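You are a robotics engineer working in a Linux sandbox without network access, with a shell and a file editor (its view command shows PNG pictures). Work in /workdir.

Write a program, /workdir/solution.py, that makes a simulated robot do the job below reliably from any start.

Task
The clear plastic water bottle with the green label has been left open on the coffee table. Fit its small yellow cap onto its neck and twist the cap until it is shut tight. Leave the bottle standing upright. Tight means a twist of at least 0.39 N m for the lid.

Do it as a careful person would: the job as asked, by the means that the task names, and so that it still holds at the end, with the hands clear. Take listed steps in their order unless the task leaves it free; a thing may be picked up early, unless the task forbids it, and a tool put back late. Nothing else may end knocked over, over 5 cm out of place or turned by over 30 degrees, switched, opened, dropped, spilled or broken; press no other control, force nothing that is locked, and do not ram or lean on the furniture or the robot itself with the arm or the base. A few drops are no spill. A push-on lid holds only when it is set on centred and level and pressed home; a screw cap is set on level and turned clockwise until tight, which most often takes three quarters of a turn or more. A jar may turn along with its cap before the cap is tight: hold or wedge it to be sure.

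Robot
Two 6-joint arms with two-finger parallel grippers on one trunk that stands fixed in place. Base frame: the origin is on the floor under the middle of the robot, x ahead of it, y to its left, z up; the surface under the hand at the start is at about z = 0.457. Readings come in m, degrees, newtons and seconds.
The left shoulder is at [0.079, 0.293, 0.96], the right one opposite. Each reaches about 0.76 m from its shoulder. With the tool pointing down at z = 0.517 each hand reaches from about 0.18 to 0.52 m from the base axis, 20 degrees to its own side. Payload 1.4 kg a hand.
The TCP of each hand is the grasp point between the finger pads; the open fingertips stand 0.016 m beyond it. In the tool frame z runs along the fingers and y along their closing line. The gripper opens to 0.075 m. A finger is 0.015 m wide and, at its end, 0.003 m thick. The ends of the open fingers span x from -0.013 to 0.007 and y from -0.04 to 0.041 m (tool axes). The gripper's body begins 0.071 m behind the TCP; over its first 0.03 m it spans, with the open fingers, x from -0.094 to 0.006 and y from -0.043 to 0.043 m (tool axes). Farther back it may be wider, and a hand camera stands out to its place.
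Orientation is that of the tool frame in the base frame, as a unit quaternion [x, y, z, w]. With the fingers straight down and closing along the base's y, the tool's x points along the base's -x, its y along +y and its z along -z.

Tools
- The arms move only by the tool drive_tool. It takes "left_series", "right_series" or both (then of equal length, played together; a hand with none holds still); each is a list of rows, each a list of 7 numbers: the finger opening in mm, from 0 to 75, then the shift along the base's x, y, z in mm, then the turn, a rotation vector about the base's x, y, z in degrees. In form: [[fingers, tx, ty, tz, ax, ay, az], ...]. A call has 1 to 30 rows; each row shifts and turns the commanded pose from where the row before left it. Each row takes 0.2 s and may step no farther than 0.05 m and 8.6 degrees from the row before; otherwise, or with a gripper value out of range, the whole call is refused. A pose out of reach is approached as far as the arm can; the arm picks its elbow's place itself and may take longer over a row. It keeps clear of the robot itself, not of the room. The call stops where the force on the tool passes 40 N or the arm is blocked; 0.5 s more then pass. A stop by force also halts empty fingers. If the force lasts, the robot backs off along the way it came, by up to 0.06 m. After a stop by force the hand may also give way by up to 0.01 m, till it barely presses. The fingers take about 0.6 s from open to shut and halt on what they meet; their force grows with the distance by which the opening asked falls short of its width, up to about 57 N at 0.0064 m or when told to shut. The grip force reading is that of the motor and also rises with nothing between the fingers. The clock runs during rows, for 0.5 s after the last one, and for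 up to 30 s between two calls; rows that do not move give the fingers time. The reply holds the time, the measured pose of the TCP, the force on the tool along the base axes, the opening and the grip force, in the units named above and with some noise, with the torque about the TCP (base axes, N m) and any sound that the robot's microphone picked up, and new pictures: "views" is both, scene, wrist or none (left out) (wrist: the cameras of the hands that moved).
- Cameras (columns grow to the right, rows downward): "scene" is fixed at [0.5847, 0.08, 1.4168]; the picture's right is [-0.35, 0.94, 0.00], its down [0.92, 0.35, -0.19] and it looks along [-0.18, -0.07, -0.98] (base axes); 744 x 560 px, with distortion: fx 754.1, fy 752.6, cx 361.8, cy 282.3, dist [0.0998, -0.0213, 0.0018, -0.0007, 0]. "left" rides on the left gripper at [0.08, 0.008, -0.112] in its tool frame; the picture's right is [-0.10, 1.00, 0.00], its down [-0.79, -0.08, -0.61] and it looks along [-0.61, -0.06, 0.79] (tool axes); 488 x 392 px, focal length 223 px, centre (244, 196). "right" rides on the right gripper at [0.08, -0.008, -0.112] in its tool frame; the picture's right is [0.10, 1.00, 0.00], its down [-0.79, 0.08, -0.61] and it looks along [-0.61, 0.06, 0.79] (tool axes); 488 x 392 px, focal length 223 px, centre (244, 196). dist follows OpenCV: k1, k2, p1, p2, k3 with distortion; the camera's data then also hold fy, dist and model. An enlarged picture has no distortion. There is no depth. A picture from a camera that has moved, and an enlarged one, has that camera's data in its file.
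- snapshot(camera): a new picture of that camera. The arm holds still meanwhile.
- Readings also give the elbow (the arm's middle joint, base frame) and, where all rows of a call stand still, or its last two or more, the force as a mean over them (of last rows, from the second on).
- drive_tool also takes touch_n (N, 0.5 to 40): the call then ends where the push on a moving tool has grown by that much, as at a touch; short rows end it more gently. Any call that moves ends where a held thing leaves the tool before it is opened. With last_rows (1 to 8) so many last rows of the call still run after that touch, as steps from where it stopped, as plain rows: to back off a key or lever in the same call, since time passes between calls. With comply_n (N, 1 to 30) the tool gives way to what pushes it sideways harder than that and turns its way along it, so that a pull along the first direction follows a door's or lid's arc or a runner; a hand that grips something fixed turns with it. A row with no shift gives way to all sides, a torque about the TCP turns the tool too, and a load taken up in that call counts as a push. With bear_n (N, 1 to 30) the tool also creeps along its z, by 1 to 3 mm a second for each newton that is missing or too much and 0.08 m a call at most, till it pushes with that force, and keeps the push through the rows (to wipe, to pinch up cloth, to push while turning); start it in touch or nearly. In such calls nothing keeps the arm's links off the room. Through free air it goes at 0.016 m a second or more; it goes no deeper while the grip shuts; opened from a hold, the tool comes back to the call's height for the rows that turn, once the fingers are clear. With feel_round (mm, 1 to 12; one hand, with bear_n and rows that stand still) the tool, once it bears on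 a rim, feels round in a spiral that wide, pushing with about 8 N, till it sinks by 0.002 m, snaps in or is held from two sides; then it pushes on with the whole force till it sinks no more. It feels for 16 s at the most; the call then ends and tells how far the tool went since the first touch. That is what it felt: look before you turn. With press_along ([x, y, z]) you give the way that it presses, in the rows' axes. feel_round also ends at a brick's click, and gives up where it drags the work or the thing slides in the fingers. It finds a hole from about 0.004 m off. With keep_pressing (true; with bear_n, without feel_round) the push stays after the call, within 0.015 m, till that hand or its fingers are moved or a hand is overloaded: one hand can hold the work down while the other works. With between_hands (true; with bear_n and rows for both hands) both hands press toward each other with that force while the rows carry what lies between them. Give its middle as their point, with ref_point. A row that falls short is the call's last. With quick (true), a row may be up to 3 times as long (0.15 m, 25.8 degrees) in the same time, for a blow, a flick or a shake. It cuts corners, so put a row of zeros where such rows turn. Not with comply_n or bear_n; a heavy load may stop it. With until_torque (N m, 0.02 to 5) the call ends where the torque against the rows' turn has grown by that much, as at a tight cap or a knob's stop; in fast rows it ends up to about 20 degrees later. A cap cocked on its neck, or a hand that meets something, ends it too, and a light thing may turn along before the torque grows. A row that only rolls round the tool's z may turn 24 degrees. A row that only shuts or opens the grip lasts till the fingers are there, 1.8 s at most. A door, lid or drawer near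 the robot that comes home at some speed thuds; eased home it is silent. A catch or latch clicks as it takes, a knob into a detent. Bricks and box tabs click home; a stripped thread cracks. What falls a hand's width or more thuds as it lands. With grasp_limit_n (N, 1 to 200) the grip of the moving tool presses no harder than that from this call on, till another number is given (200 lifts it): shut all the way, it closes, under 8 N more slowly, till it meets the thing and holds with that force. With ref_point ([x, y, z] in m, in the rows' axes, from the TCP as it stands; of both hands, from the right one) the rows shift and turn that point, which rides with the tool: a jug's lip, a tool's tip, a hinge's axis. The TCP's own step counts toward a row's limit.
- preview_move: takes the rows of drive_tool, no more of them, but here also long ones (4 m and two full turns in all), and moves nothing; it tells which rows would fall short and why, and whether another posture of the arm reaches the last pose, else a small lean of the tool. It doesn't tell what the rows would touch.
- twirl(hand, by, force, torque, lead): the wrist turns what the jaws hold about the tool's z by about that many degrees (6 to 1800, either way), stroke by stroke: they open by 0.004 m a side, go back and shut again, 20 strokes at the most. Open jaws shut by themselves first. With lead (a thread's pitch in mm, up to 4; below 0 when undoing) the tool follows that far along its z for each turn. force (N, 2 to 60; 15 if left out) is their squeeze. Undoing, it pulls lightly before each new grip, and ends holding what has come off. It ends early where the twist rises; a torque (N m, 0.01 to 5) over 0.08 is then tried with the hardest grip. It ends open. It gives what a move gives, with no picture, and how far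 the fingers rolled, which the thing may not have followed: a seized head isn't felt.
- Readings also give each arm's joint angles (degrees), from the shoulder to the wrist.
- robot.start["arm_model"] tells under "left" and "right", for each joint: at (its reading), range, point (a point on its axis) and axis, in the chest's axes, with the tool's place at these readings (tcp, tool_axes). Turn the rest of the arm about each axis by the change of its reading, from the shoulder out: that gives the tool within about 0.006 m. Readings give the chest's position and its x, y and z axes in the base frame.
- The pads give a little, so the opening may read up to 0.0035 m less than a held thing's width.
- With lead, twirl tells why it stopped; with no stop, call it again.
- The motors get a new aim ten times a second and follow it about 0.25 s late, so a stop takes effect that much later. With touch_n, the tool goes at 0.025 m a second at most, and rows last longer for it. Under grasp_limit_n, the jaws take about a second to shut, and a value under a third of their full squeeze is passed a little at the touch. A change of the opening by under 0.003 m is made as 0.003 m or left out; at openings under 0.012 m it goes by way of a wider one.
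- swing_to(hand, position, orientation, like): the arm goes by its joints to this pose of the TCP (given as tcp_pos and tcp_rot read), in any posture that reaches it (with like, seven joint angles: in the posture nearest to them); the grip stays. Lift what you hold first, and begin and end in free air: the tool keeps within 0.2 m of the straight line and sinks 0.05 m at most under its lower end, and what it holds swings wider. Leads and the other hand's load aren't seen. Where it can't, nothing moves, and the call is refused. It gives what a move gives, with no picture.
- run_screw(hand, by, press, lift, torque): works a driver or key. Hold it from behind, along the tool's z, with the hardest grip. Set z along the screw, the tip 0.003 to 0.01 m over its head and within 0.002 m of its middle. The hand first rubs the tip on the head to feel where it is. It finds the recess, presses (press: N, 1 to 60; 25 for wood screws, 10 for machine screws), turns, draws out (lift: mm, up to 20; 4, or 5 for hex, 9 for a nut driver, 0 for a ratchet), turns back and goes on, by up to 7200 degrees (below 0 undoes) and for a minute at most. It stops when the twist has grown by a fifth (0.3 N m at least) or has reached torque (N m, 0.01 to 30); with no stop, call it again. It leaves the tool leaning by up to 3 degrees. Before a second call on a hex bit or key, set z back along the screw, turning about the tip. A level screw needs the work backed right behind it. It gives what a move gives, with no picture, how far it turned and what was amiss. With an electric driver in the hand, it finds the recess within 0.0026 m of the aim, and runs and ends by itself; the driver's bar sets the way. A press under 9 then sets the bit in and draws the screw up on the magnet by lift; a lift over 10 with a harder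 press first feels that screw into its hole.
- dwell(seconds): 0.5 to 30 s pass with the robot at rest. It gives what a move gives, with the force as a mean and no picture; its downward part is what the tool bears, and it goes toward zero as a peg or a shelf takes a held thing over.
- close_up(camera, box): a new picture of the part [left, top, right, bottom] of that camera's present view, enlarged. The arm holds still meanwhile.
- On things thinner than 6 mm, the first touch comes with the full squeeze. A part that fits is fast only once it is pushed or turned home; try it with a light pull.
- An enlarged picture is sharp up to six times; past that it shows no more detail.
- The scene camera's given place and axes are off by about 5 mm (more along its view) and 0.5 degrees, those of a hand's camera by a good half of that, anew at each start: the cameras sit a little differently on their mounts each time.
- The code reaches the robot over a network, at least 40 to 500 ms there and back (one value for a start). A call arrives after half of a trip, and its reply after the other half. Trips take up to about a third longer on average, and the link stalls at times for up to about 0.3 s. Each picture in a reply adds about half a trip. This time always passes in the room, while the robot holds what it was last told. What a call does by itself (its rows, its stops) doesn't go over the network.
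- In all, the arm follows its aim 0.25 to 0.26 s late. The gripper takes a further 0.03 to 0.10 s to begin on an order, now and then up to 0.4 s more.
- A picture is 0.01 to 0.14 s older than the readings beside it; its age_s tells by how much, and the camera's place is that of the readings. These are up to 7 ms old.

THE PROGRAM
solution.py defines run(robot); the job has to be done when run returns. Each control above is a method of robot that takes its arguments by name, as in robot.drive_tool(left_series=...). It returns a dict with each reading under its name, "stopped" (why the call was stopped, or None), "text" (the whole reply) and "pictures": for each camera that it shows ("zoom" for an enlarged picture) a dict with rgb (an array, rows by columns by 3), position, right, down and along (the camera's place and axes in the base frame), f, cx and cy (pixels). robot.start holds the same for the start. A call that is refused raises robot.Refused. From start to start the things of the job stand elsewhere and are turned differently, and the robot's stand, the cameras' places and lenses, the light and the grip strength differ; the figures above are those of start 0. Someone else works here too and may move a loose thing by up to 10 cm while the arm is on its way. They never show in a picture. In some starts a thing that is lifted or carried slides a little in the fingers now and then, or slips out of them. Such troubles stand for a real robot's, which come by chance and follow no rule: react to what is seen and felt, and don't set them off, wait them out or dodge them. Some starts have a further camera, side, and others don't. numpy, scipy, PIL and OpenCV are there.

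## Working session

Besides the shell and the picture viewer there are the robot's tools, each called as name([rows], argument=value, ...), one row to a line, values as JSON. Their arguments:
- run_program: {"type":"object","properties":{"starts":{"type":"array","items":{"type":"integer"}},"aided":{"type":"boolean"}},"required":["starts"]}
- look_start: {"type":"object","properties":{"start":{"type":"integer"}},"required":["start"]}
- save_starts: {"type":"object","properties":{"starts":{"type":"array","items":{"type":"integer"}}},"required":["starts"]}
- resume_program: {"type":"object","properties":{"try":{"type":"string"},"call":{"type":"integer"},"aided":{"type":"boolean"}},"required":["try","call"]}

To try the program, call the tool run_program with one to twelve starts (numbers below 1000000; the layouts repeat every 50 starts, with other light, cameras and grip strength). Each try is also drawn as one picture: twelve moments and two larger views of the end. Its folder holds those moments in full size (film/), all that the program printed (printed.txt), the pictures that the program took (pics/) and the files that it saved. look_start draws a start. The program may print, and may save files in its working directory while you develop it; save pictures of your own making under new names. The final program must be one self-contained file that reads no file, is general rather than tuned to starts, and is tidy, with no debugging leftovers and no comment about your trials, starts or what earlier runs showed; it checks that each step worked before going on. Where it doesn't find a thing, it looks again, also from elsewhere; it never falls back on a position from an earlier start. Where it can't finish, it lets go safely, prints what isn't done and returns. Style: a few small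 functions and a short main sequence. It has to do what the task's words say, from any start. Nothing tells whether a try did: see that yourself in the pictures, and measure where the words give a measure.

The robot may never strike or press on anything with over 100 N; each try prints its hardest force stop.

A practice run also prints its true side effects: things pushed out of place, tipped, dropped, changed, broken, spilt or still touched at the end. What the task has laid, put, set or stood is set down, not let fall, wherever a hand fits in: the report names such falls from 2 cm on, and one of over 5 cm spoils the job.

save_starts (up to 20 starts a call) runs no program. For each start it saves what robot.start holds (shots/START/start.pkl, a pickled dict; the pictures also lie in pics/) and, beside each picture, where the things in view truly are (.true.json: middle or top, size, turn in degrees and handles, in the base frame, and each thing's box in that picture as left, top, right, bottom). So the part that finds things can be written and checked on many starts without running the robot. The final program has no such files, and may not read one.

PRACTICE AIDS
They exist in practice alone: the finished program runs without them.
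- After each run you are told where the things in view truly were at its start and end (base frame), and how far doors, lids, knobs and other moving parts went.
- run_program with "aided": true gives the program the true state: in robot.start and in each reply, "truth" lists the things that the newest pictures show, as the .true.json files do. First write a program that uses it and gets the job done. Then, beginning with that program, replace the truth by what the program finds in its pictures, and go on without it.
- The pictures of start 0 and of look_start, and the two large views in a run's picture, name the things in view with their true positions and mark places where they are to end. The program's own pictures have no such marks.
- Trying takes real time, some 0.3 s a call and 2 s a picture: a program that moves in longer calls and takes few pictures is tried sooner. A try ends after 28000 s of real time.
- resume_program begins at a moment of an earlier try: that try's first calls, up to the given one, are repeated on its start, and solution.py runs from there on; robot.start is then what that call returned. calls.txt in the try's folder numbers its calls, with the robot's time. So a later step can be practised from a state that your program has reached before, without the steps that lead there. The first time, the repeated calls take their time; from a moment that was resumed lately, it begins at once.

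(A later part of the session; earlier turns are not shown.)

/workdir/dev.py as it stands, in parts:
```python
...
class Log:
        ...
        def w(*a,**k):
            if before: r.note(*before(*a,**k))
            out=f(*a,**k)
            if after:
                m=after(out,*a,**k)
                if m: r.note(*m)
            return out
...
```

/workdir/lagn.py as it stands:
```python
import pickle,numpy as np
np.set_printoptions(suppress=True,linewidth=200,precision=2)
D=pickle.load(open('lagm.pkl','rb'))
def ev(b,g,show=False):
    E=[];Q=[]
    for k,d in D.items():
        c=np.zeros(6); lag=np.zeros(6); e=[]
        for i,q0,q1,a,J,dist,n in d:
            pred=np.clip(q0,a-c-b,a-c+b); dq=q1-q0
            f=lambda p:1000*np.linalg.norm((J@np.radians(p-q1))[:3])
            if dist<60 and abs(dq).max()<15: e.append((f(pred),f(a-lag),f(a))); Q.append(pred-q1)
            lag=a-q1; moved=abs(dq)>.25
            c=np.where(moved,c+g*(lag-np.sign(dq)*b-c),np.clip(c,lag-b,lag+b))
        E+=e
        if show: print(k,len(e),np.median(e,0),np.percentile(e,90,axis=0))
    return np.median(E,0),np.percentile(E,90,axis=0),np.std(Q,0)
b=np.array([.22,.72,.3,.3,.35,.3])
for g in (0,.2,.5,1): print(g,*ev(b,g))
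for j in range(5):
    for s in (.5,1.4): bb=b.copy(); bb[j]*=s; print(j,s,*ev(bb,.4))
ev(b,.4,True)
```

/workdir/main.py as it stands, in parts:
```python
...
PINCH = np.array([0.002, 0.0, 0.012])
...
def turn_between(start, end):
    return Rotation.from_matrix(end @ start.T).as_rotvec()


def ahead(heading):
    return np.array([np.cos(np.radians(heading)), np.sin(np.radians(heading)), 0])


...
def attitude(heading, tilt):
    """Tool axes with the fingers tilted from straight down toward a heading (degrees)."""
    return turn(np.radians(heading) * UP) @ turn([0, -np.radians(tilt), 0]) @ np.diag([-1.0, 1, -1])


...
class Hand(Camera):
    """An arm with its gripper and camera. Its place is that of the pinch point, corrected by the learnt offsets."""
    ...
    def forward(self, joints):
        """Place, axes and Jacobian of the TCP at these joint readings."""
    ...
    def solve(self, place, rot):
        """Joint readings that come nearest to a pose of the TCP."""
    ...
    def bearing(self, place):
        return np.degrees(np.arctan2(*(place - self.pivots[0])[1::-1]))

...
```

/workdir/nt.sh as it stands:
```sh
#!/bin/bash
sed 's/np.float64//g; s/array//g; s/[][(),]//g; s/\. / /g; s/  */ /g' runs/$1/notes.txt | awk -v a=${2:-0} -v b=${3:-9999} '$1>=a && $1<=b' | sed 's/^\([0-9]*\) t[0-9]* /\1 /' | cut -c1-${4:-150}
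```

```bash
cd /workdir && python3 - <<'E'
import pickle,numpy as np
np.set_printoptions(suppress=True,linewidth=200,precision=1)
L=pickle.load(open('runs/020_start3/log.pkl','rb')); th={}
for i,(n,kw,o) in enumerate(L):
    for t in o.get('truth') or []: th[t['name']]=t
    if n=='drive_tool' and 'right_series' in kw and (28<=i<=38 or 62<=i<=71 or 95<=i<=103 or 130<=i<=155):
        rows=np.array(kw['right_series'])
        print(i,rows[-1,0],rows[:,1:].sum(0),np.array(o['right_tcp_pos'])*1000,np.array(o['right_joint angles'])[[0,1,3,4,5,6]],o['right_ft_force'],np.array(th['lid']['centre'])*1000,th['water bottle']['centre'][:2], 'S' if o['stopped'] else '')
for i in range(12,30): print(i,L[i][1]['right_series'][0][1:] and '',L[i][2]['text'][:200])
E
ls runs/020_start3 runs/020_start3/film
```

```text
30 75.0 [113.5 -34.4 -44.9  28.1 -26.9  20.2] [577.7 -69.8 758.8] [ 18.3  56.2  82.4   1.7  64.  -25.5] [0.4, -0.2, 2.4] [587. -49. 463.] [0.593, 0.05] 
31 55.0 [  -0.3   -0.1 -213.1   -0.    -0.     0. ] [574.1 -70.3 541.1] [ 18.3  94.7  58.4 -11.6  63.6 -25.8] [-7.9, -2.2, 7.4] [587. -49. 463.] [0.593, 0.05] 
34 55.0 [ 15.4  18.3 -54.8   0.2  -0.1   0.2] [586.2 -61.2 489.3] [ 18.8 118.8  17.9   5.1  63.8 -25.5] [-1.1, -2.0, 0.2] [587. -49. 463.] [0.593, 0.05] 
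35 55.0 [ 2.9  8.9 -4.1  0.3 -0.6  0.1] [565.6 -64.4 466.7] [ 19.2 120.1  20.2   3.7  63.8 -25.2] [4.1, 1.1, -7.8] [587. -49. 463.] [0.593, 0.05] 
36 55.0 [24.3 11.8 19.4  0.8 -2.7 -0.6] [607.5 -49.9 511.8] [ 19.3 115.4  21.8  -0.6  64.3 -25. ] [2.1, 0.7, -0.9] [587. -49. 463.] [0.593, 0.05] S
37 55.0 [  0.    0.  235.2   0.    0.    0. ] [598.6 -54.5 738. ] [ 19.1  63.   75.5  -0.9  64.1 -25.2] [-1.2, -1.1, -1.3] [587. -49. 463.] [0.593, 0.05] 
38 75.0 [-278.2 -269.9  108.4  -32.1   33.3  -13.5] [ 323.5 -319.1  845.6] [ -0.5  13.6 121.1  45.5  86.3 -39.1] [-0.1, -1.4, -0.3] [587. -49. 463.] [0.593, 0.05] 
63 75.0 [103.4 -18.2 -49.9  12.1 -33.2 -22.2] [561.1 -50.1 745.6] [ 28.7  55.4  86.   -1.9 101.4  14.7] [0.8, 0.9, 3.0] [587. -49. 463.] [0.593, 0.05] 
64 55.0 [   2.5    1.4 -213.8   -0.    -0.    -0. ] [559.7 -52.  529.7] [ 28.7  94.4  60.9 -14.1 101.7  15.1] [-7.3, -4.8, 7.1] [587. -49. 463.] [0.593, 0.05] 
67 55.0 [ 27.3   2.  -42.7  -0.7  -1.7  -0.3] [583.5 -53.8 478. ] [ 27.7 117.7  22.2   0.  102.2  13.8] [-1.7, 0.1, 2.2] [587. -49. 463.] [0.593, 0.05] 
68 55.0 [ 4.6  4.1  9.7 -0.1 -0.6  0.1] [578.6 -57.7 472.8] [ 27.7 118.3  21.7   1.4 102.6  13.6] [-0.9, 0.7, -1.5] [587. -49. 463.] [0.593, 0.05] 
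69 55.0 [ 2.7 10.2  2.3  0.9 -0.6  0.6] [621.9 -29.9 526.6] [ 28.1 116.7  15.8   0.3 102.6  13.6] [-0.4, 0.7, 1.1] [587. -49. 463.] [0.593, 0.05] S
70 55.0 [  0.    0.  220.3   0.    0.    0. ] [609.6 -39.3 723.6] [ 27.8  66.5  71.6  -2.8 102.3  13.4] [-4.7, -3.5, -0.6] [587. -49. 463.] [0.593, 0.05] 
71 75.0 [ 0.   0.  23.9  0.   0.   0. ] [603.  -42.6 734.7] [ 27.8  64.1  72.4   0.7 102.4  13.3] [-2.4, -1.5, -2.0] [587. -49. 463.] [0.593, 0.05] 
96 75.0 [107.5 -30.5 -49.8  21.6 -27.8   6.3] [562.3 -72.1 742.8] [ 22.   54.8  87.8  -2.   78.8 -12.9] [0.0, -0.4, 4.3] [587. -49. 463.] [0.593, 0.05] 
97 55.0 [   2.3    0.9 -213.8    0.     0.     0. ] [554.  -73.6 521.4] [ 22.2  94.   64.2 -15.9  78.7 -13.1] [-5.9, -2.5, 6.5] [587. -49. 463.] [0.593, 0.05] 
100 55.0 [ 31.3  23.2 -34.5   2.6  -1.8  -0.1] [588.9 -52.6 484.3] [ 22.6 117.6  21.1   0.6  78.1 -11.9] [-3.2, -1.3, 4.0] [587. -49. 463.] [0.593, 0.05] 
102 55.0 [  0.    0.  267.4   0.    0.    0. ] [594.5 -49.8 750.8] [ 22.5  60.2  75.8   2.   77.7 -11.8] [3.2, 2.0, -2.8] [587. -49. 463.] [0.593, 0.05] 
103 75.0 [-275.  -276.9   89.6  -26.9   32.6    1.3] [ 320.1 -322.7  837.3] [  0.   14.2 122.6  43.7  88.2 -39.7] [1.7, 0.6, 0.8] [587. -49. 463.] [0.593, 0.05] 
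130 55.0 [   2.     1.1 -214.2    0.     0.     0. ] [553.3 -58.2 518. ] [ 29.2  95.7  63.5 -19.9 104.   14. ] [-4.2, -1.5, 3.5] [587. -49. 463.] [0.593, 0.05] 
133 55.0 [ 35.1   8.3 -31.1   1.2  -2.2  -0. ] [584.9 -50.8 481.9] [ 28.3 114.1  31.   -7.8 103.8  13.4] [-2.3, -0.6, 1.9] [587. -49. 463.] [0.593, 0.05] 
134 55.0 [ 0.7  1.1  0.7  0.4 -0.6  0.2] [587.3 -50.1 482.7] [ 28.3 114.1  31.5  -9.3 103.8  13.1] [6.1, 4.0, -6.8] [587. -49. 463.] [0.593, 0.05] 
135 55.0 [0.  1.3 0.  0.4 0.2 0.1] [583.3 -51.6 478.5] [ 28.2 114.2  32.3  -9.8 103.2  13.1] [1.3, 1.0, -2.4] [587. -49. 463.] [0.593, 0.05] 
136 55.0 [ 0.   3.   0.   0.1 -0.2 -0.2] [585.5 -48.2 479.7] [ 28.4 115.   30.   -8.6 103.1  13.3] [3.7, 1.5, -5.1] [587. -49. 463.] [0.593, 0.05] 
137 55.0 [ 0.  -1.5  0.  -0.3  0.  -0.3] [585.7 -49.3 480.1] [ 28.3 114.6  30.9  -9.3 103.5  13.4] [0.9, -0.3, -1.9] [587. -49. 463.] [0.593, 0.05] 
138 55.0 [ 0.  -0.6  0.  -0.1  0.  -0.1] [585.6 -49.3 480. ] [ 28.3 114.7  30.9  -9.3 103.5  13.4] [0.9, 0.4, -1.1] [587. -49. 463.] [0.593, 0.05] 
139 55.0 [ 0.  -1.5  0.  -0.4  0.   0.2] [585.8 -50.3 480.6] [ 28.3 114.5  30.9  -9.  103.7  13.3] [0.0, 0.5, -1.8] [587. -49. 463.] [0.593, 0.05] 
140 55.0 [ 0.   0.8  0.  -0.   0.   0.1] [585.7 -49.5 480.4] [ 28.4 114.7  30.5  -8.7 103.7  13.3] [-0.6, 0.4, 0.2] [587. -49. 463.] [0.593, 0.05] 
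141 55.0 [ 0.   0.1  0.  -0.   0.   0.1] [587.2 -49.3 481.1] [ 28.4 115.2  29.2  -7.9 103.7  13.3] [-1.1, -0.4, 0.1] [587. -49. 463.] [0.593, 0.05] 
143 55.0 [  2.3   3.5 -22.2   0.1   0.2   0.1] [584.5 -50.6 472.9] [ 28.4 119.   22.8  -4.8 103.7  13.3] [4.0, 3.2, -6.1] [587. -49. 463.] [0.593, 0.05] 
144 55.0 [  4.    6.  -10.    0.4  -0.    0.2] [584.1 -51.2 471.3] [ 28.3 119.6  22.2  -4.7 103.7  13.3] [3.5, 1.3, -2.4] [587. -49. 463.] [0.593, 0.05] 
145 55.0 [ 5.1  5.2 -8.4  0.2 -0.1 -0. ] [582.5 -51.4 469.8] [ 28.4 119.5  22.6  -4.9 103.7  13.3] [4.8, 1.4, -5.3] [587. -49. 463.] [0.593, 0.05] 
146 55.0 [ 6.7  5.3 -6.9  0.2 -0.3  0.1] [582.5 -51.4 469.8] [ 28.4 119.5  22.6  -4.9 103.7  13.3] [4.0, 1.9, -5.3] [587. -49. 463.] [0.593, 0.05] 
147 55.0 [ 6.1  6.6 -6.9  0.3 -0.3  0.2] [582.1 -51.8 471. ] [ 28.3 117.9  25.9  -7.  103.6  13.1] [0.0, -0.7, -2.5] [587. -49. 463.] [0.593, 0.05] 
148 55.0 [ 6.4  7.2 -8.1  0.2 -0.1  0. ] [582.8 -51.  471.4] [ 28.4 117.9  25.9  -7.1 103.6  13.1] [-3.3, -1.0, 1.8] [587. -49. 463.] [0.593, 0.05] 
149 55.0 [ 6.5  4.8 -8.5  0.2  0.2 -0.5] [582.9 -50.9 471.5] [ 28.4 117.9  25.9  -7.1 103.6  13.1] [-3.6, -1.8, 3.2] [587. -49. 463.] [0.593, 0.05] 
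150 55.0 [ 5.9  5.8 -8.6  0.2  0.2 -0.4] [584.1 -50.3 473.1] [ 28.4 117.6  26.3  -7.7 103.6  13.2] [-5.0, -2.6, 3.5] [587. -49. 463.] [0.593, 0.05] 
151 55.0 [  4.7   5.2 -10.2  -0.3   0.5  -0. ] [584.3 -50.2 473.3] [ 28.4 117.6  26.3  -7.7 103.6  13.2] [-5.9, -2.1, 3.8] [587. -49. 463.] [0.593, 0.05] 
152 0.0 [0. 0. 0. 0. 0. 0.] [590.6 -45.8 480.7] [ 28.5 117.1  26.4  -8.5 103.6  13.2] [-5.1, -2.9, 4.8] [587. -49. 463.] [0.593, 0.05] 
153 55.0 [0. 0. 0. 0. 0. 0.] [592.2 -45.2 481.7] [ 28.4 118.1  23.5  -6.4 103.6  13.2] [3.3, 1.9, -2.0] [587. -49. 463.] [0.593, 0.05] 
154 55.0 [  0.    0.  265.7   0.    0.    0. ] [574.3 -52.8 721. ] [ 28.6  60.4  84.   -6.8 103.4  13.1] [-1.0, -1.9, -1.8] [587. -49. 463.] [0.593, 0.05] S
155 55.0 [ 0.   0.  26.9  0.   0.   0. ] [571.9 -54.8 738. ] [ 28.5  57.7  84.3  -3.5 103.4  13.1] [0.0, -0.1, -4.1] [587. -49. 463.] [0.593, 0.05] 
12  right hand would fall short: row 4 (row 4: joint 2 at its end (1 is at the shoulder); short by 0.018 m and 0.0 degrees; no clear posture reaches the last pose from here)
13  right hand would fall short: row 4 (row 4: joint 2 at its end (1 is at the shoulder); short by 0.023 m and 0.0 degrees; no clear posture reaches the last pose from here)
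14  right hand would fall short: row 4 (row 4: joint 2 at its end (1 is at the shoulder); short by 0.022 m and 0.0 degrees; no clear posture reaches the last pose from here)
15  right hand would fall short: row 3, 4 (row 3: joint 2 at its end (1 is at the shoulder); short by 0.012 m and 0.0 degrees; no clear posture reaches the last pose from here)
16  right hand would fall short: row 3, 4 (row 3: joint 2 at its end (1 is at the shoulder); short by 0.012 m and 0.0 degrees; no clear posture reaches the last pose from here)
17  right hand would fall short: row 3, 4 (row 3: joint 2 at its end (1 is at the shoulder); short by 0.06 m and 0.0 degrees; no clear posture reaches the last pose from here)
18  right hand would fall short: row 4 (row 4: joint 2 at its end (1 is at the shoulder); short by 0.013 m and 0.0 degrees; no clear posture reaches the last pose from here)
19  right hand would fall short: row 2, 3, 4 (row 2: the arm is stretched; short by 0.006 m and 0.0 degrees; no clear posture reaches the last pose from here)
20  right hand would fall short: row 4 (row 4: joint 2 at its end (1 is at the shoulder); short by 0.016 m and 0.0 degrees; no clear posture reaches the last pose from here)
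21  right hand would fall short: row 4 (row 4: joint 2 at its end (1 is at the shoulder); short by 0.018 m and 0.0 degrees; no clear posture reaches the last pose from here)
22  right hand would fall short: row 1, 2, 3, 4 (row 1: the arm can't take that pose from this posture; short by 0.017 m and 9.0 degrees; no clear posture reaches the last pose from here)
23  right hand would fall short: row 4 (row 4: joint 2 at its end (1 is at the shoulder); short by 0.026 m and 0.0 degrees; no clear posture reaches the last pose from here)
24  right hand would fall short: row 3, 4 (row 3: joint 2 at its end (1 is at the shoulder); short by 0.007 m and 0.0 degrees; no clear posture reaches the last pose from here)
25  right hand would fall short: row 3, 4 (row 3: joint 2 at its end (1 is at the shoulder); short by 0.047 m and 0.0 degrees; no clear posture reaches the last pose from here)
26  right hand would fall short: row 3, 4 (row 3: the arm is stretched; short by 0.189 m and 0.0 degrees; no clear posture reaches the last pose from here)
27  right hand would fall short: row 1, 2, 3, 4 (row 1: the arm can't take that pose from this posture; short by 0.015 m and 8.0 degrees; no clear posture reaches the last pose from here)
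28  right hand would fall short: row 3, 4 (row 3: the arm is stretched; short by 0.057 m and 0.0 degrees; no clear posture reaches the last pose from here)
29  right hand would fall short: row 3, 4 (row 3: the arm is stretched; short by 0.046 m and 0.0 degrees; no clear posture reaches the last pose from here)
runs/020_start3:
calls.txt
film
film.png
log.pkl
notes.txt
pics
printed.txt
solution.py

runs/020_start3/film:
00_0s.png
01_11s.png
02_28s.png
03_40s.png
04_53s.png
05_72s.png
06_84s.png
07_102s.png
08_113s.png
09_127s.png
10_149s.png
11_151s.png
```

```bash
cd /workdir && grep -n "choose\|heading\|PICK" runs/018_start0/notes.txt | head -5; sed -n '/def plan_pick/,/def set_cap_on/p' main_v3.py; cat > rc.py <<'E'
import pickle,numpy as np
from main import *
np.set_printoptions(suppress=True,linewidth=200,precision=1)
class R: pass
r=R(); r.start=pickle.load(open('shots/3/start.pkl','rb'))
h=Hand(r,'right')
cap=np.array([.587,-.049,.4675]); b=h.bearing(cap); print(b)
def ok(p,rot):
    h.zero0=h.zero
    q=np.array([25,100,40,0,90,0.]); w=np.array([1,1,1,.2,.2,.2])
    for _ in range(150):
        now,nr,J=h.forward(q); miss=w*np.r_[p-now,turn_between(nr,rot)]; J=w[:,None]*J
        if np.linalg.norm(miss)<2e-4: return True,q
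        free=np.ones(6,bool)
        for k in range(3):
            Jf=J*free; st=Jf.T@np.linalg.solve(Jf@Jf.T+.01*np.linalg.norm(miss)*np.eye(6),miss)
            qq=q+np.degrees(st); free&=(qq>=h.limits[:,0]-1e-9)&(qq<=h.limits[:,1]+1e-9)|((q>h.limits[:,0]+1e-6)&(q<h.limits[:,1]-1e-6))
        q=np.clip(qq,*h.limits.T)
    return False,q
for tilt in (15,20,25,30,35,40,45,48,52):
    row=[]
    for dh in (-45,-30,-15,0,15,30,45):
        rot=attitude(b+dh,tilt); lo,hi=-.08,.06
        for _ in range(8):
            m=(lo+hi)/2
            if ok(cap+m*ahead(b)-rot@PINCH,rot)[0]: lo=m
            else: hi=m
        row.append(lo*1000)
    print(tilt,np.array(row),ok(cap-attitude(b,tilt)@PINCH,attitude(b,tilt))[1])
E
python3 rc.py
```

```text
15:11 t13 PICK_CAP | lid [587 -49 463] y-135 t0 bot [564 136 563] y72 t0
def plan_pick(hands, cap, neck):
    """The hand, heading and tilt that reach the cap best and keep clear of the bottle."""
    options = []
    for rank, hand in enumerate(hands):
        for swerve in range(-75, 76, 15):
            heading = hand.bearing(cap) + swerve
            room = 1000 * min(room_for(hand, cap, heading, neck), 0.025)
            for tilt in (45, 48) if room > -5 else ():
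                ease = hand.ease(cap, attitude(heading, tilt))
                if ease > -17:
                    options.append((room + 1.5 * ease - abs(swerve) / 30 - tilt / 3 - 15 * rank, hand, heading, tilt))
    if not options:
        raise Trouble("no hand reaches the cap")
    return max(options, key=lambda option: option[0])[1:]


def plan_front(hand, neck):
    """The straightest heading from which a hand reaches the bottle's neck."""
    def merit(heading):
        poses = (neck, attitude(heading, 45 + LEAN)), (at_height(neck, CRUISE), attitude(heading, 45))
        return min(hand.ease(*pose) for pose in poses) - abs(heading - hand.bearing(neck)) / 10
    return max((hand.bearing(neck) + swerve for swerve in range(-45, 46, 15)), key=merit)


def plan_hold(hand, cap):
    """Heading, tilt and height for a hold on the bottle's waist, low enough to leave the cap to the other hand."""
    options = []
    for rank, (tilt, height) in enumerate([(78, TABLE + 0.108), (72, TABLE + 0.098), (82, TABLE + 0.128)]):
        for swerve in range(0, 76, 15):
            heading = hand.bearing(cap) + swerve
            ease = min(hand.ease(at_height(cap + way * ahead(heading), height), attitude(heading, tilt)) for way in (-0.1, 0.008))
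            options.append((min(ease, 4) - 2 * rank - abs(swerve - 40) / 15, heading, tilt, height))
    return max(options)[1:]


def plan_twist(hand, cap):
    """The most upright tilt at which the hand reaches the cap, and how far it can then swing to either side."""
    for tilt, sweep in (10, 80), (20, 70), (30, 60), (30, 50), (35, 45), (40, 40), (45, 30):
        if all(hand.ease(cap, attitude(hand.bearing(cap) + side * sweep, tilt)) > -5 for side in (1, -1)):
            return tilt, sweep
    raise Trouble("the left hand does not reach the top of the bottle")


def sight(hand, *things):
    """Centres and leans of (shape, guess) pairs, from one close-up."""
    pic = hand.close_up(*(guess for _, guess in things))
    poses = [measure(pic, shape, guess, leaning=shape is CAP_FROM_ASIDE and guess[2] > TABLE + 0.1) for shape, guess in things]
    for pose, (shape, _) in zip(poses, things):
        if pose is None:
            raise Trouble(f"the {shape.name} is out of sight")
    return poses


def take_cap(hand, shape, cap, rot, force):
    """Bring the open fingers down round the cap by sight and shut them."""
    hand.opening = 55
    hand.settle(cap + 0.026 * UP, rot, 0.003)
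    cap = sight(hand, (shape, cap))[0][:3]
    hand.settle(cap + (0.004 if cap[2] < TABLE + 0.1 else 0.001) * UP, rot, 0.0022, step=0.008)
    hand.grip(0, force)
    if not hand.has_cap():
        raise Trouble("the cap is not between the fingers")
    return cap


def hover_cap(hand, neck, heading, rot, short):
    """Steer the cap by sight to just over the mouth, a little short of it and with its near edge low.

    It only ever comes down, which keeps the joints' friction the same. Gives the collar's place.
    """
    sightings = [neck]
    hand.move(neck + 0.06 * UP, rot)
    hand.move(neck + 0.038 * UP, rot)
    for _ in range(14):
        cap, collar = sight(hand, (CAP_FROM_ASIDE, hand.pose()[0]), (COLLAR_FROM_ASIDE, neck))
        sightings.append(collar[:3])
        neck, askew = np.median(sightings[-4:], axis=0), cap[3:] - np.radians(LEAN) * ahead(heading - 90)
        miss = neck - short * ahead(heading) + (ON_RIM + 0.0045) * UP - cap[:3]
        if miss[2] < -0.008 and np.linalg.norm(askew) > 0.08:
            rot = turn(-askew) @ rot
            hand.move(neck + 0.06 * UP, rot)
            hand.move(neck + 0.038 * UP, rot)
        elif miss[2] > -0.002 and abs(miss @ ahead(heading)) < 0.0018 and abs(miss @ ahead(heading + 90)) < 0.001:
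            break
        else:
            hand.nudge(at_height(0.6 * miss, np.clip(miss[2], -0.005, 0)))
    return neck


def height_over(hand, cap, collar):
    """How high the cap stands over the collar, taking the two to be equally far from the camera."""
    eye = hand.view()["position"]
    return cap[2] - eye[2] - (collar[2] - eye[2]) * apart(cap[:3], eye) / apart(collar[:3], eye)


def hook_cap(hand, neck, heading):
    """Let the cap down on the rim and slide it ahead till its edge hooks the neck and it sinks; tells whether it did."""
    start = hand.pose()[0]
    hand.nudge(-0.006 * UP, step=0.003)
    for _ in range(10):
        cap, collar = sight(hand, (CAP_FROM_ASIDE, hand.pose()[0]), (COLLAR_FROM_ASIDE, neck))
        height, pressing = height_over(hand, cap, collar), hand.reading[0][2] - hand.aim[0][2] > 0.008
        if height < ON_RIM - 0.003:
            return True
        if (hand.pose()[0] - start) @ ahead(heading) > 0.008:
            break
        hand.nudge(0.0012 * ahead(heading) - (0.0003 if pressing else 0.002) * UP)
    return False


def swing(hand, pivot, rot, angles, **options):
    """Turn the hand clockwise about the upright through the pivot; tells why it stopped, if it did."""
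    return hand.drive([hand.as_read(pivot, turn(-np.radians(angle) * UP) @ rot) for angle in angles], **options)


def twist_of(hand):
    """The torque about the upright that the wrist's roll joint bears."""
    fingers = hand.pose()[1][:, 2]
    return np.dot(hand.reply["moment"], fingers) / fingers[2]


def wring(hand, room, idle):
    """Turn on in small steps, by `room` degrees at most; tells whether the twist rose to tight."""
    pivot, rot = hand.pose()
    for angle in np.arange(3.5, room, 3.5):
        if swing(hand, pivot, rot, [angle]) or not hand.has_cap():
            return False
        if twist_of(hand) - idle > TWIST:
            return True
    return False


class Job:
    """The steps of the task."""

    def __init__(self, robot):
        self.scene, self.left, self.right = Camera(robot, "scene"), Hand(robot, "left"), Hand(robot, "right")
        self.table, self.carrier, self.origin, self.tilt = self.scene.first, None, None, 45
        self.offered = self.seated = False

    def prepare(self):
        for hand in self.left, self.right:
            hand.calibrate(self.table, hand.first)
            hand.park()
        self.table = self.scene.close_up(*ZONE)
        self.left.calibrate(self.table, self.left.look())

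    def travel(self, hand, place, rot):
        """Take a hand to a place high above the things on the table, with the other hand out of its way."""
        (self.left if hand is self.right else self.right).park()
        hand.rise()
        hand.move(place, rot)

    def views(self, targets):
        """Cameras and their pictures: first the scene's, then each hand's from over one target after another."""
        yield self.scene, self.scene.close_up(*ZONE)
        for target in [places[0] for places in targets if places] + LOOKOUTS:
            for hand in self.right, self.left:
                heading, reach = hand.bearing(target), np.clip(apart(target, hand.pivots[0]) - 0.1, 0.27, 0.48)
                self.travel(hand, at_height(hand.pivots[0], CRUISE + 0.04) + reach * ahead(heading), attitude(heading, 10))
                yield hand, hand.calibrate(self.table, hand.look())

    def survey(self):
        """Places of the capped bottle's top, or of the open one's collar and the loose cap; two views must agree."""
        shapes = [CAPPED] * self.offered + [COLLAR] + [CAP] * (not self.carrier)
        seen, sure = {shape: [] for shape in shapes}, {}
        for camera, pic in self.views(seen.values()):
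            for shape in shapes:
                place = None if shape in sure else camera.spot(pic, shape)
                if place is not None:
                    if any(apart(place, earlier) < 0.03 for earlier in seen[shape]):
                        sure[shape] = place
                    seen[shape].append(place)
                if CAPPED in sure or (COLLAR in sure and (self.carrier or CAP in sure)):
                    return sure
        raise Trouble(f"the {'cap' if COLLAR in sure else 'bottle'} is not to be seen")

    def confirm(self, hand, shape, place):
        """Look at a thing from near by: its exact place, provided that it is still there."""
        seen = hand.spot(hand.calibrate(self.table, hand.look()), shape, place, 0.05, slack=0.025)
        if seen is None or apart(seen, place) > 0.025:
            raise Trouble(f"the {shape.name} is no longer where it was")
        return seen

    def pick_cap(self, cap, neck):
        hand, heading, tilt = plan_pick((self.right, self.left), cap, neck)
        rot, back = attitude(heading, tilt), cap - 0.02 * ahead(heading)
        self.travel(hand, at_height(back, CRUISE), rot)
        hand.opening = 55
        hand.move(back + 0.07 * UP, rot)
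        self.origin = take_cap(hand, CAP_FROM_ASIDE, self.confirm(hand, CAP, cap), rot, 20), rot
        self.carrier, self.tilt = hand, tilt
        hand.nudge(0.03 * UP, step=0.015)

    def set_cap_on(self, neck):
25.476426289843662
15 [-80. -80. -80. -80. -80. -80. -80.] [ 25.5 107.3  30.3  18.5  90.   -0. ]
20 [-75.1 -68.5 -64.7 -63.6 -64.7 -68.5 -75.1] [ 25.5 107.1  33.   13.8  90.   -0. ]
25 [-62.  -52.1 -46.1 -43.9 -46.1 -52.1 -62. ] [ 25.5 118.    2.   34.4  90.   -0. ]
30 [-49.9 -36.8 -29.1 -26.4 -29.1 -36.8 -49.9] [ 25.5 118.    2.   21.7  90.   -0. ]
35 [-39.5 -23.7 -13.8 -11.1 -13.8 -23.7 -39.5] [ 25.5 118.   17.9   7.9  90.   -0. ]
40 [-31.3 -12.7  -1.3   2.   -1.3 -12.7 -31.3] [ 25.5 115.6  26.3  -1.9  90.   -0. ]
45 [-25.3  -4.    8.   11.9   8.   -4.  -25.3] [ 25.5 111.7  38.9 -15.6  90.   -0. ]
48 [-22.6  -0.7  11.9  16.2  11.9  -0.7 -22.6] [ 25.5 111.1  43.  -22.2  90.   -0. ]
52 [-20.9   2.   15.2  19.5  15.2   2.  -20.9] [ 25.5 111.4  46.6 -30.   90.   -0. ]
```

```bash
cd /workdir && cat lagm.py | head -40; python3 lagn.py | cut -c1-140
```

```text
import pickle,sys
exec(open('main.py').read())
np.set_printoptions(suppress=True,linewidth=200,precision=2)
def ik(h,q,aim):
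    p,R,_=h.forward(q); dp=h.reading[0]-p; dR=h.reading[1]@R.T; q=q.copy()
    for _ in range(8):
        p,R,J=h.forward(q); q+=np.degrees(np.linalg.solve(J,np.r_[aim[0]-p-dp,turn_between(dR@R,aim[1])])).clip(-5,5)
    return q
def data(run,name):
    L=pickle.load(open(f'runs/{run}/log.pkl','rb'))
    class R: start=L[0][2]
    h=Hand(R,name); out=[]
    for i,(n,kw,o) in enumerate(L):
        if n!='drive_tool': continue
        q0=h.joints.copy(); h.read(o)
        rows=kw.get(name+'_series',[])
        for row in rows: h.aim=(h.aim[0]+np.array(row[1:4])/1000,turn(np.radians(row[4:]))@h.aim[1])
        if 'out of reach' in o['text'] and rows: break
        if o['stopped']: h.aim=h.reading; continue
        if not rows or h.reply['grip_force']>22: continue
        out.append((i,q0,h.joints.copy(),ik(h,h.joints,h.aim),h.forward(h.joints)[2],np.linalg.norm(np.array(rows)[:,1:4].sum(0)),len(rows)))
    return out
runs=('020_start5','020_start12','020_start13','020_start27','020_start28','018_start0','018_start22','018_start7','020_start20')
D={(r,n):data(r,n) for r in runs for n in('right','left')}
pickle.dump(D,open('lagm.pkl','wb'))
0 [2.48 2.9  5.77] [ 7.31 11.61 10.43] [0.11 0.37 0.73 0.57 0.16 0.21]
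0.2 [2.03 2.9  5.77] [ 5.28 11.61 10.43] [0.1  0.32 0.6  0.47 0.15 0.2 ]
0.5 [2.02 2.9  5.77] [ 5.39 11.61 10.43] [0.1  0.33 0.61 0.47 0.15 0.2 ]
1 [2.13 2.9  5.77] [ 6.31 11.61 10.43] [0.11 0.38 0.74 0.55 0.15 0.22]
0 0.5 [2.1  2.9  5.77] [ 4.89 11.61 10.43] [0.12 0.32 0.6  0.47 0.14 0.2 ]
0 1.4 [2.02 2.9  5.77] [ 5.02 11.61 10.43] [0.11 0.32 0.6  0.47 0.14 0.2 ]
1 0.5 [2.56 2.9  5.77] [ 7.6  11.61 10.43] [0.1  0.47 0.6  0.47 0.14 0.2 ]
1 1.4 [2.1  2.9  5.77] [ 6.08 11.61 10.43] [0.1  0.35 0.6  0.47 0.14 0.2 ]
2 0.5 [2.01 2.9  5.77] [ 5.46 11.61 10.43] [0.1  0.32 0.64 0.47 0.14 0.2 ]
2 1.4 [2.06 2.9  5.77] [ 5.54 11.61 10.43] [0.1  0.32 0.59 0.47 0.14 0.2 ]
3 0.5 [2.06 2.9  5.77] [ 5.2  11.61 10.43] [0.1  0.32 0.6  0.51 0.14 0.2 ]
3 1.4 [2.02 2.9  5.77] [ 4.94 11.61 10.43] [0.1  0.32 0.6  0.46 0.14 0.2 ]
4 0.5 [2.02 2.9  5.77] [ 4.99 11.61 10.43] [0.1  0.32 0.6  0.47 0.2  0.2 ]
4 1.4 [2.04 2.9  5.77] [ 4.89 11.61 10.43] [0.1  0.32 0.6  0.47 0.14 0.2 ]
('020_start5', 'right') 43 [2.71 2.34 6.25] [ 5.29  8.96 11.54]
('020_start5', 'left') 66 [2.5  4.38 6.49] [ 7.29 12.91 12.37]
('020_start12', 'right') 31 [1.93 2.23 6.89] [ 3.98 10.45  9.06]
('020_start12', 'left') 22 [1.27 2.86 3.39] [3.24 5.98 5.44]
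('020_start13', 'right') 26 [1.97 2.68 6.49] [4.43 8.42 9.05]
('020_start13', 'left') 14 [1.29 3.81 4.25] [2.37 5.95 6.01]
('020_start27', 'right') 17 [2.12 2.57 9.14] [ 5.96 12.76 12.62]
('020_start27', 'left') 16 [1.5  3.24 3.94] [3.2  4.95 6.23]
('020_start28', 'right') 17 [1.08 1.71 3.57] [3.65 6.41 7.53]
('020_start28', 'left') 36 [3.12 6.99 6.69] [10.79 14.65 11.06]
('018_start0', 'right') 20 [2.52 1.6  7.11] [ 4.84 10.12  9.3 ]
('018_start0', 'left') 16 [2.43 3.82 7.38] [ 4.72 15.64 10.44]
('018_start22', 'right') 19 [1.17 1.47 5.66] [2.47 9.77 7.1 ]
('018_start22', 'left') 14 [1.37 3.34 3.34] [2.79 5.36 4.64]
('018_start7', 'right') 21 [1.84 3.49 4.76] [ 3.55 10.48 11.21]
('018_start7', 'left') 16 [1.88 3.31 5.52] [2.66 8.44 7.3 ]
('020_start20', 'right') 21 [1.57 1.92 4.04] [2.33 5.01 6.97]
numpy/_core/fromnumeric.py:3860: RuntimeWarning: Mean of empty slice.
  return _methods._mean(a, axis=axis, dtype=dtype,
numpy/_core/_methods.py:144: RuntimeWarning: invalid value encountered in scalar divide
  ret = ret.dtype.type(ret / rcount)
Traceback (most recent call last):
  File "/workdir/lagn.py", line 21, in <module>
    ev(b,.4,True)
    ~~^^^^^^^^^^^
  File "/workdir/lagn.py", line 15, in ev
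    if show: print(k,len(e),np.median(e,0),np.percentile(e,90,axis=0))
                                           ~~~~~~~~~~~~~^^^^^^^^^^^^^
IndexError: index -1 is out of bounds for axis 0 with size 0
```

```bash
cd /workdir && cat > lago.py <<'E'
import pickle,numpy as np
np.set_printoptions(suppress=True,linewidth=200,precision=2)
D=pickle.load(open('lagm.pkl','rb'))
X=[(k,q1-q0,a-q1,n,q1) for k,d in D.items() for i,q0,q1,a,J,dist,n in d]
dq=np.array([x[1] for x in X]); lag=np.array([x[2] for x in X]); n=np.array([x[3] for x in X])
for j in range(6):
    v=dq[:,j]/n; s=''
    for lo,hi in ((-99,-4),(-4,-2),(-2,-1),(-1,-.3),(-.3,-.08),(.08,.3),(.3,1),(1,2),(2,4),(4,99)):
        m=(v>lo)&(v<=hi)&(abs(dq[:,j])>.25)
        s+=' %5.2f±%.2f'%(np.median(lag[m,j]),1.48*np.median(abs(lag[m,j]-np.median(lag[m,j])))) if m.sum()>3 else '      -    '
    print(j,s)
# per-run joint 2 levels
for k,d in D.items():
    if not d: continue
    dq=np.array([x[2]-x[1] for x in d]); lag=np.array([x[3]-x[2] for x in d]); n=np.array([x[6] for x in d])
    f=lambda j,s:np.median(lag[(s*dq[:,j]>.25)&(abs(dq[:,j])/n<3),j]) if ((s*dq[:,j]>.25)&(abs(dq[:,j])/n<3)).any() else np.nan
    print(k,[ '%.2f/%.2f'%(f(j,-1),f(j,1)) for j in range(4)])
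E
python3 lago.py
```

```text
0  -0.15±0.35 -0.17±0.23 -0.24±0.20 -0.23±0.15 -0.14±0.16  0.17±0.13  0.28±0.13  0.25±0.06  0.20±0.24  0.06±0.39
1  -0.66±0.33 -0.77±0.45 -0.44±0.66 -0.77±0.43  0.25±0.81  0.84±0.41  0.78±0.34  0.70±0.36  0.76±0.28  0.82±0.32
2  -0.49±0.86 -0.66±0.46 -0.51±0.60 -0.49±0.45 -0.13±0.45 -0.03±0.54  0.03±0.49  0.01±0.46  0.17±0.62  0.32±0.43
3  -0.30±0.55 -0.34±0.43 -0.20±0.59 -0.01±0.66 -0.33±0.61  0.25±0.51  0.22±0.61  0.59±0.28  0.40±0.52  0.20±0.32
4  -0.50±0.23 -0.34±0.08 -0.34±0.24 -0.48±0.28 -0.42±0.43  0.21±0.21  0.26±0.26  0.33±0.21  0.38±0.24  0.21±0.21
5  -0.45±0.39 -0.43±0.65 -0.64±0.37 -0.20±0.30 -0.25±0.38  0.13±0.22  0.21±0.25  0.37±0.16  0.18±0.36  0.08±0.29
('020_start5', 'right') ['-0.04/0.15', '-0.89/0.82', '-0.66/-0.37', '-0.44/0.59']
('020_start5', 'left') ['-0.10/0.26', '-0.63/0.89', '-0.91/-0.31', '0.00/0.47']
('020_start12', 'right') ['-0.17/0.18', '-0.55/0.99', '-0.74/0.10', '-0.27/0.70']
('020_start12', 'left') ['-0.17/0.37', '-0.50/0.80', '-0.60/0.06', '-0.03/0.13']
('020_start13', 'right') ['-0.13/0.37', '-0.90/0.90', '-0.59/0.22', '-0.09/0.77']
('020_start13', 'left') ['-0.19/0.10', '-0.40/0.70', '-0.15/-0.01', '-0.29/0.17']
('020_start27', 'right') ['-0.05/0.30', '-0.77/1.20', '-0.66/0.14', '-0.54/0.19']
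('020_start27', 'left') ['-0.29/0.32', '-0.43/0.67', '-0.09/0.25', '-0.47/-0.27']
('020_start28', 'right') ['-0.20/0.28', '-0.78/0.72', '-0.24/0.21', '-0.88/0.48']
('020_start28', 'left') ['-0.18/0.25', '-0.41/0.68', '-0.43/-0.53', '0.41/0.51']
('018_start0', 'right') ['0.06/-0.08', '-0.05/0.27', '0.54/-0.05', '-0.31/0.36']
('018_start0', 'left') ['-0.27/0.24', '0.36/0.55', '-0.52/-0.10', '-0.17/0.28']
('018_start22', 'right') ['-0.23/0.05', '-0.83/0.53', '-0.41/0.35', '0.21/0.56']
('018_start22', 'left') ['-0.28/0.32', '-0.82/0.38', '-0.33/-0.20', '-0.23/-0.05']
('018_start7', 'right') ['-0.03/0.21', '-0.86/0.68', '-0.31/0.37', '-0.48/0.17']
('018_start7', 'left') ['-0.24/0.26', '-1.13/0.66', '0.23/0.19', '-0.62/-0.13']
('020_start20', 'right') ['-0.36/0.30', '-0.48/0.83', '-0.74/-0.03', '0.07/0.65']
('020_start20', 'left') ['nan/nan', 'nan/nan', 'nan/nan', 'nan/nan']
```

```bash
cd /workdir && ./nt.sh 020_start3 96 101 150 | grep -v TEXT; ./nt.sh 020_start3 128 153 150 | grep -v TEXT; echo; ./nt.sh 018_start0 11 24 150;  cat pl.py | head -20; python3 - <<'E'
import pickle,numpy as np
np.set_printoptions(suppress=True,linewidth=200,precision=1)
L=pickle.load(open('runs/018_start0/log.pkl','rb')); th={}
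for i,(n,kw,o) in enumerate(L[:26]):
    if n=='drive_tool' and 'right_series' in kw and i>11:
        rows=np.array(kw['right_series'])
        print(i,rows[-1,0],rows[:,1:4].sum(0),np.array(o['right_tcp_pos'])*1000,np.array(o['right_joint angles'])[[0,1,3,4,5,6]])
E
```

```text
98 grain 2.4 -3.5 3.7 -0.1 0.5 0.7 sd 1 0.8 0.8
99 measure cap ok 588.4 -53.1 460.2 d 2.5 3 -3.3 lean 0 0 q0.68 l0.97 | lid 587 -49 463 y-135 t0 bot 593 50 563 y-73 t0
100 settle right 589.4 -54.5 482.7 lag -14.7 -10.7 -15.3 F -3.2 -1.3 4.0 w 0.055 0.1 miss -1 1.4 3.6
101 measure cap FAIL 592.7 -47.2 457.8 d 4.4 5.9 -2.4 lean 0 0 q0.44 l0.00 | lid 587 -49 463 y-135 t0 bot 593 50 563 y-73 t0
101 PRINT close_bottle: the cap is out of sight
101 WITHDRAW | lid 587 -49 463 y-135 t0 bot 593 50 563 y-73 t0
128 choose right 15.2 9.9 48 
131 grain 2.9 -1.6 -0.8 0.3 0.1 0.7 sd 0.6 1 0.7
132 measure cap ok 589.8 -54.6 461.3 d 0.6 0.4 -2.2 lean -0 0 q0.76 l0.94 | lid 587 -49 463 y-135 t0 bot 593 50 563 y-73 t0
141 settle right 589.1 -53.8 480.4 lag -16.2 -7.4 -20.8 F -1.1 -0.4 0.1 w 0.055 0.0 miss 0.7 -0.8 6.8
142 measure cap ok 592 -50.2 460.9 d 2.2 4.4 -0.4 lean -0 -0 q0.70 l0.85 | lid 587 -49 463 y-135 t0 bot 593 50 563 y-73 t0
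151 settle right 586.2 -54.7 472.7 lag 0 0 0 F -5.9 -2.1 3.8 w 0.055 0.1 miss 5.8 4.5 -7.9
152 grip 0 20 right 592.5 -50.2 480.5 lag 6.3 4.4 7.4 F -5.1 -2.9 4.8 w 0.0 30.2
152 PRINT close_bottle: the cap is not between the fingers
152 WITHDRAW | lid 587 -49 463 y-135 t0 bot 593 50 563 y-73 t0
153 grip 55 right 594.2 -49.6 481.3 lag 7.9 5 8.4 F 3.3 1.9 -2.0 w 0.0545 0.2

11 measure cap ok 585.2 -50.4 450 d 7.2 -0.4 -13.5 lean 0 -0 q0.83 l1.00 | lid 587 -49 463 y-135 t0 bot 564 136 563 y72 t0
11 PICK_CAP | lid 587 -49 463 y-135 t0 bot 564 136 563 y72 t0
11 plan_pick 25.68315348541932 48
14 grain 1.7 0.7 1.5 -0.5 0 0.3 sd 0.7 0.9 0.6
15 measure cap ok 581.8 -50.3 459.7 d 2.5 2.4 -3.8 lean 0 -0 q0.74 l0.92 | lid 587 -49 463 y-135 t0 bot 564 136 563 y72 t0
17 settle right 583.3 -50.7 485.1 lag 7.3 2.2 5.1 F 1.8 1.3 -0.8 w 0.055 0.1 miss -1.5 0.4 0.6
18 measure cap ok 581.2 -49.3 461 d -0.6 1 1.3 lean -0 -0 q0.72 l0.93 | lid 587 -49 463 y-135 t0 bot 564 136 563 y72 t0
19 settle right 580.5 -49.5 465 lag 6.4 1.8 5.2 F -8.3 -3.2 10.4 w 0.055 0.0 miss 0.7 0.3 0 
20 grip 0 20 right 578.9 -50 463.4 lag 4.9 1.4 3.6 F -5.0 -3.9 6.0 w 0.0308 17.3
21 nudge 0 0 30 right 567.4 -55.9 478.5 lag -6 -4.4 -11.4 F 7.2 2.6 -7.9 w 0.0308 17.1
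21 SET_CAP_ON | lid 576 -57 477 y-135 t2 bot 564 136 563 y72 t0
21 plan_front 41.112523448246236
22 nudge 0 0 268.5 right 577.5 -52 752.4 lag 2.9 -1 -5.5 F 4.8 2.7 -2.2 w 0.0308 16.7
24 grain None
import pickle,sys,cv2,numpy as np
run=sys.argv[1]; log=pickle.load(open(f'runs/{run}/log.pkl','rb')); cols=int(sys.argv[2]); w=int(sys.argv[3]); h=int(w*.8); ims=[]
for i in map(int,sys.argv[4:]):
    for k,p in (log[i][2].get('pictures') or {}).items():
        im=p['rgb'][...,::-1]; s=min(w/im.shape[1],h/im.shape[0]); im=cv2.resize(im,None,fx=s,fy=s,interpolation=cv2.INTER_AREA); c=np.zeros((h,w,3),np.uint8); c[:im.shape[0],:im.shape[1]]=im[:h,:w]
        cv2.putText(c,f'{i} {k}',(4,14),0,.5,(0,255,0),1); ims.append(c)
while len(ims)%cols: ims.append(np.zeros_like(ims[0]))
cv2.imwrite('m.png',np.vstack([np.hstack(ims[i:i+cols]) for i in range(0,len(ims),cols)]))
12 75.0 [131.2 -76.7 -39.4] [565.6 -50.7 776. ] [ 27.   49.1  97.4 -17.5  92.5   0.4]
13 55.0 [   1.8    0.8 -213.9] [564.2 -50.2 555.6] [ 27.1  89.   75.  -33.4  92.6   0.5]
16 55.0 [ 18.    7.2 -50.7] [586.7 -42.5 506.9] [ 26.5 104.5  52.2 -27.5  91.8   0.6]
17 55.0 [-4.3 -0.9 -2.4] [583.4 -43.7 504.2] [ 26.6 104.5  52.5 -27.   91.8   0.6]
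19 55.0 [ -1.8   1.7 -20.1] [580.6 -42.5 484.2] [ 26.8 109.9  45.3 -25.1  92.1   0.9]
20 0.0 [0. 0. 0.] [579.1 -42.9 482.6] [ 26.9 110.   45.1 -24.4  92.    0.9]
21 0.0 [ 0.  0. 30.] [568.2 -48.7 497.6] [ 26.8 103.   56.2 -26.6  92.    0.9]
22 0.0 [  0.    0.  268.5] [577.1 -45.3 772. ] [ 26.7  52.1  90.6 -11.6  91.8   0.7]
23 0.0 [-20.9 183.3 -10.7] [553.7 139.9 771.6] [42.2 72.8 47.5 12.3 92.4  1.1]
```

```bash
cd /workdir && cat > bk.py <<'E'
import pickle,sys,numpy as np
np.set_printoptions(suppress=True,linewidth=200,precision=0)
L=pickle.load(open(f'runs/{sys.argv[1]}/log.pkl','rb')); h=sys.argv[2]
aim=np.array(L[0][2][h+'_tcp_pos'])*1000; s=''
for i,(n,kw,o) in enumerate(L[:int(sys.argv[3])]):
    if n!='drive_tool': continue
    rows=np.array(kw.get(h+'_series',[])); p=np.array(o[h+'_tcp_pos'])*1000
    if len(rows): aim=aim+rows[:,1:4].sum(0)
    ev='S' if o['stopped'] else 'R' if 'out of reach' in o['text'] else ''
    if ev and len(rows): s+=' %s%d%s'%(ev,i,p-aim); aim=p
    elif ev: s+=' (%s%d)'%(ev,i)
    elif len(rows) and np.linalg.norm(rows[:,1:4].sum(0))>100: s+=' %d%s'%(i,p-aim)
print(s.replace('. ',' ').replace('.]',']').replace('  ',' ').replace('  ',' '))
E
python3 bk.py 020_start3 right 200; python3 bk.py 020_start6 left 260;python3 bk.py 020_start6 right 260; python3 - <<'E'
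import pickle
L=pickle.load(open('/workdir/runs/020_start3/log.pkl','rb'))
for i in (34,69): print([l for l in L[i][2]['text'].split('\n') if not l.startswith(('left','chest'))])
E
```

```text
 2[ 5 1 -0] 8[2 1 3] 30[ 4 3 10] 31[1 2 5] R34[-3 -7 8] R35[-24 -12 -18] S36[18 3 26] 37[-9 -5 -9] 38[ -6 1 -10] 42[-6 -2 -5] 63[-5 4 -2] 64[-9 1 -4] S69[19 7 24] 70[-12 -9 -23] 72[-10 -8 -16] 76[-11 -6 -11] 96[-8 -6 -5] 97[-18 -9 -13] 102[ -9 -8 -16] 103[ -8 -4 -19] 107[-14 -6 -10] 129[-11 -1 -8] 130[-14 -5 -14] R143[-21 -12 -7] R144[-4 -7 8] R145[-7 -5 7] R146[-7 -5 7] R147[-7 -7 8] R148[-6 -6 9] R149[-6 -5 9] R150[-5 -5 10] R151[-4 -5 10] S154[-10 -3 -18] 156[10 6 8] 160[ 7 5 13] 182[ 3 7 10] R183[ 14 10 125] 187[-14 -1 -23] 191[ -8 -6 -16]
 1[ 0 0 -1] (R8) R79[ 9 57 18] R82[ 9 65 74] R83[ 9 68 75] R84[ 9 68 75] R85[ 9 68 75] R86[ 9 68 75] R87[ 9 68 75] R88[ 9 68 75] R89[ 9 68 75] R90[ 9 68 75] R92[13 62 91] R93[12 64 92] R94[12 64 92] R95[12 64 92] R96[12 64 92] R97[12 64 92] R98[12 64 92] R99[12 64 92] R100[12 64 92] 103[-2 1 -7] (R114) R157[13 71 16] R160[11 82 70] R161[10 85 71] R162[10 85 71] R163[10 85 71] R164[10 85 71] R165[10 85 71] R166[10 85 71] R167[10 85 71] R168[10 85 71] R170[15 78 86] R171[14 81 87] R172[14 81 87] R173[14 80 87] R174[14 80 87] R175[14 80 87] R176[14 80 87] R177[14 80 87] R178[15 81 87] 181[-2 2 -6] (R192) R231[10 69 18] R234[ 9 78 72] R235[ 8 81 73] R236[ 8 81 73] R237[ 8 81 73] R238[ 8 81 73] R239[ 8 81 73] R240[ 8 81 73] R241[ 8 81 73] R242[ 8 81 73] R244[12 73 89] R245[11 76 90] R246[11 76 90] R247[11 76 90] R248[11 76 90] R249[11 76 90] R250[11 76 90] R251[11 76 90] R252[11 76 90] 255[-3 2 -5]
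 2[ 2 -0 -1] R8[ 3 -15 5] 13[-1 -0 2] 14[3 3 3] 24[ 3 -2 -3] 32[ 6 -1 -4] 59[ 8 -1 -2] (R79) (R82) (R83) (R84) (R85) (R86) (R87) (R88) (R89) (R90) (R92) (R93) (R94) (R95) (R96) (R97) (R98) (R99) (R100) 106[ 4 1 -6] 107[-1 1 -2] R114[ 6 -16 2] 136[ 6 1 -0] (R157) (R160) (R161) (R162) (R163) (R164) (R165) (R166) (R167) (R168) (R170) (R171) (R172) (R173) (R174) (R175) (R176) (R177) (R178) 184[ 2 -0 -4] 185[ 3 3 -1] R192[ 7 -14 2] 211[4 5 1] (R231) (R234) (R235) (R236) (R237) (R238) (R239) (R240) (R241) (R242) (R244) (R245) (R246) (R247) (R248) (R249) (R250) (R251) (R252) 258[ 1 4 -3] 259[3 7 1]
['time: 20.7', 'right_tcp_pos: [0.5862, -0.0612, 0.4893]', 'right_tcp_rot: [-0.415, 0.825, 0.195, 0.331]', 'right_ft_force: [-1.1, -2.0, 0.2]', 'right_moment: [-0.02, 0.0, 0.03]', 'right_width: 0.055', 'right_grip_force: 0.1', 'right_joint angles: [18.8, 118.8, 0.0, 17.9, 5.1, 63.8, -25.5]', 'right_elbow: [0.2981, -0.2191, 0.833]', 'right hand out of reach, approached as far as the arm can: row 2 (row 2: joint 2 at its end (1 is at the shoulder); short by 0.01 m and 0.0 degrees)', "right joints allow a turn about the tool's z of: [0.0, -90.0]", 'head pan, tilt: [22.6, 67.1]']
['time: 43.8', 'right_tcp_pos: [0.6219, -0.0299, 0.5266]', 'right_tcp_rot: [-0.071, 0.909, 0.048, 0.408]', 'right_ft_force: [-0.4, 0.7, 1.1]', 'right_moment: [0.05, -0.13, -0.02]', 'right_width: 0.055', 'right_grip_force: 0.1', 'right_joint angles: [28.1, 116.7, 0.0, 15.8, 0.3, 102.6, 13.6]', 'right_elbow: [0.286, -0.18, 0.8412]', "right joints allow a turn about the tool's z of: [100.0, 0.0]", 'head pan, tilt: [22.6, 67.1]', 'stops so far: 2', 'stopped in row 1 (right hand): the arm was blocked (hand on something outside); the commanded pose is now the measured one']
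```

```bash
cd /workdir && python3 pl.py 020_start3 3 400 98 99 101 131 132 142 && echo ok
```

```text
ok
```

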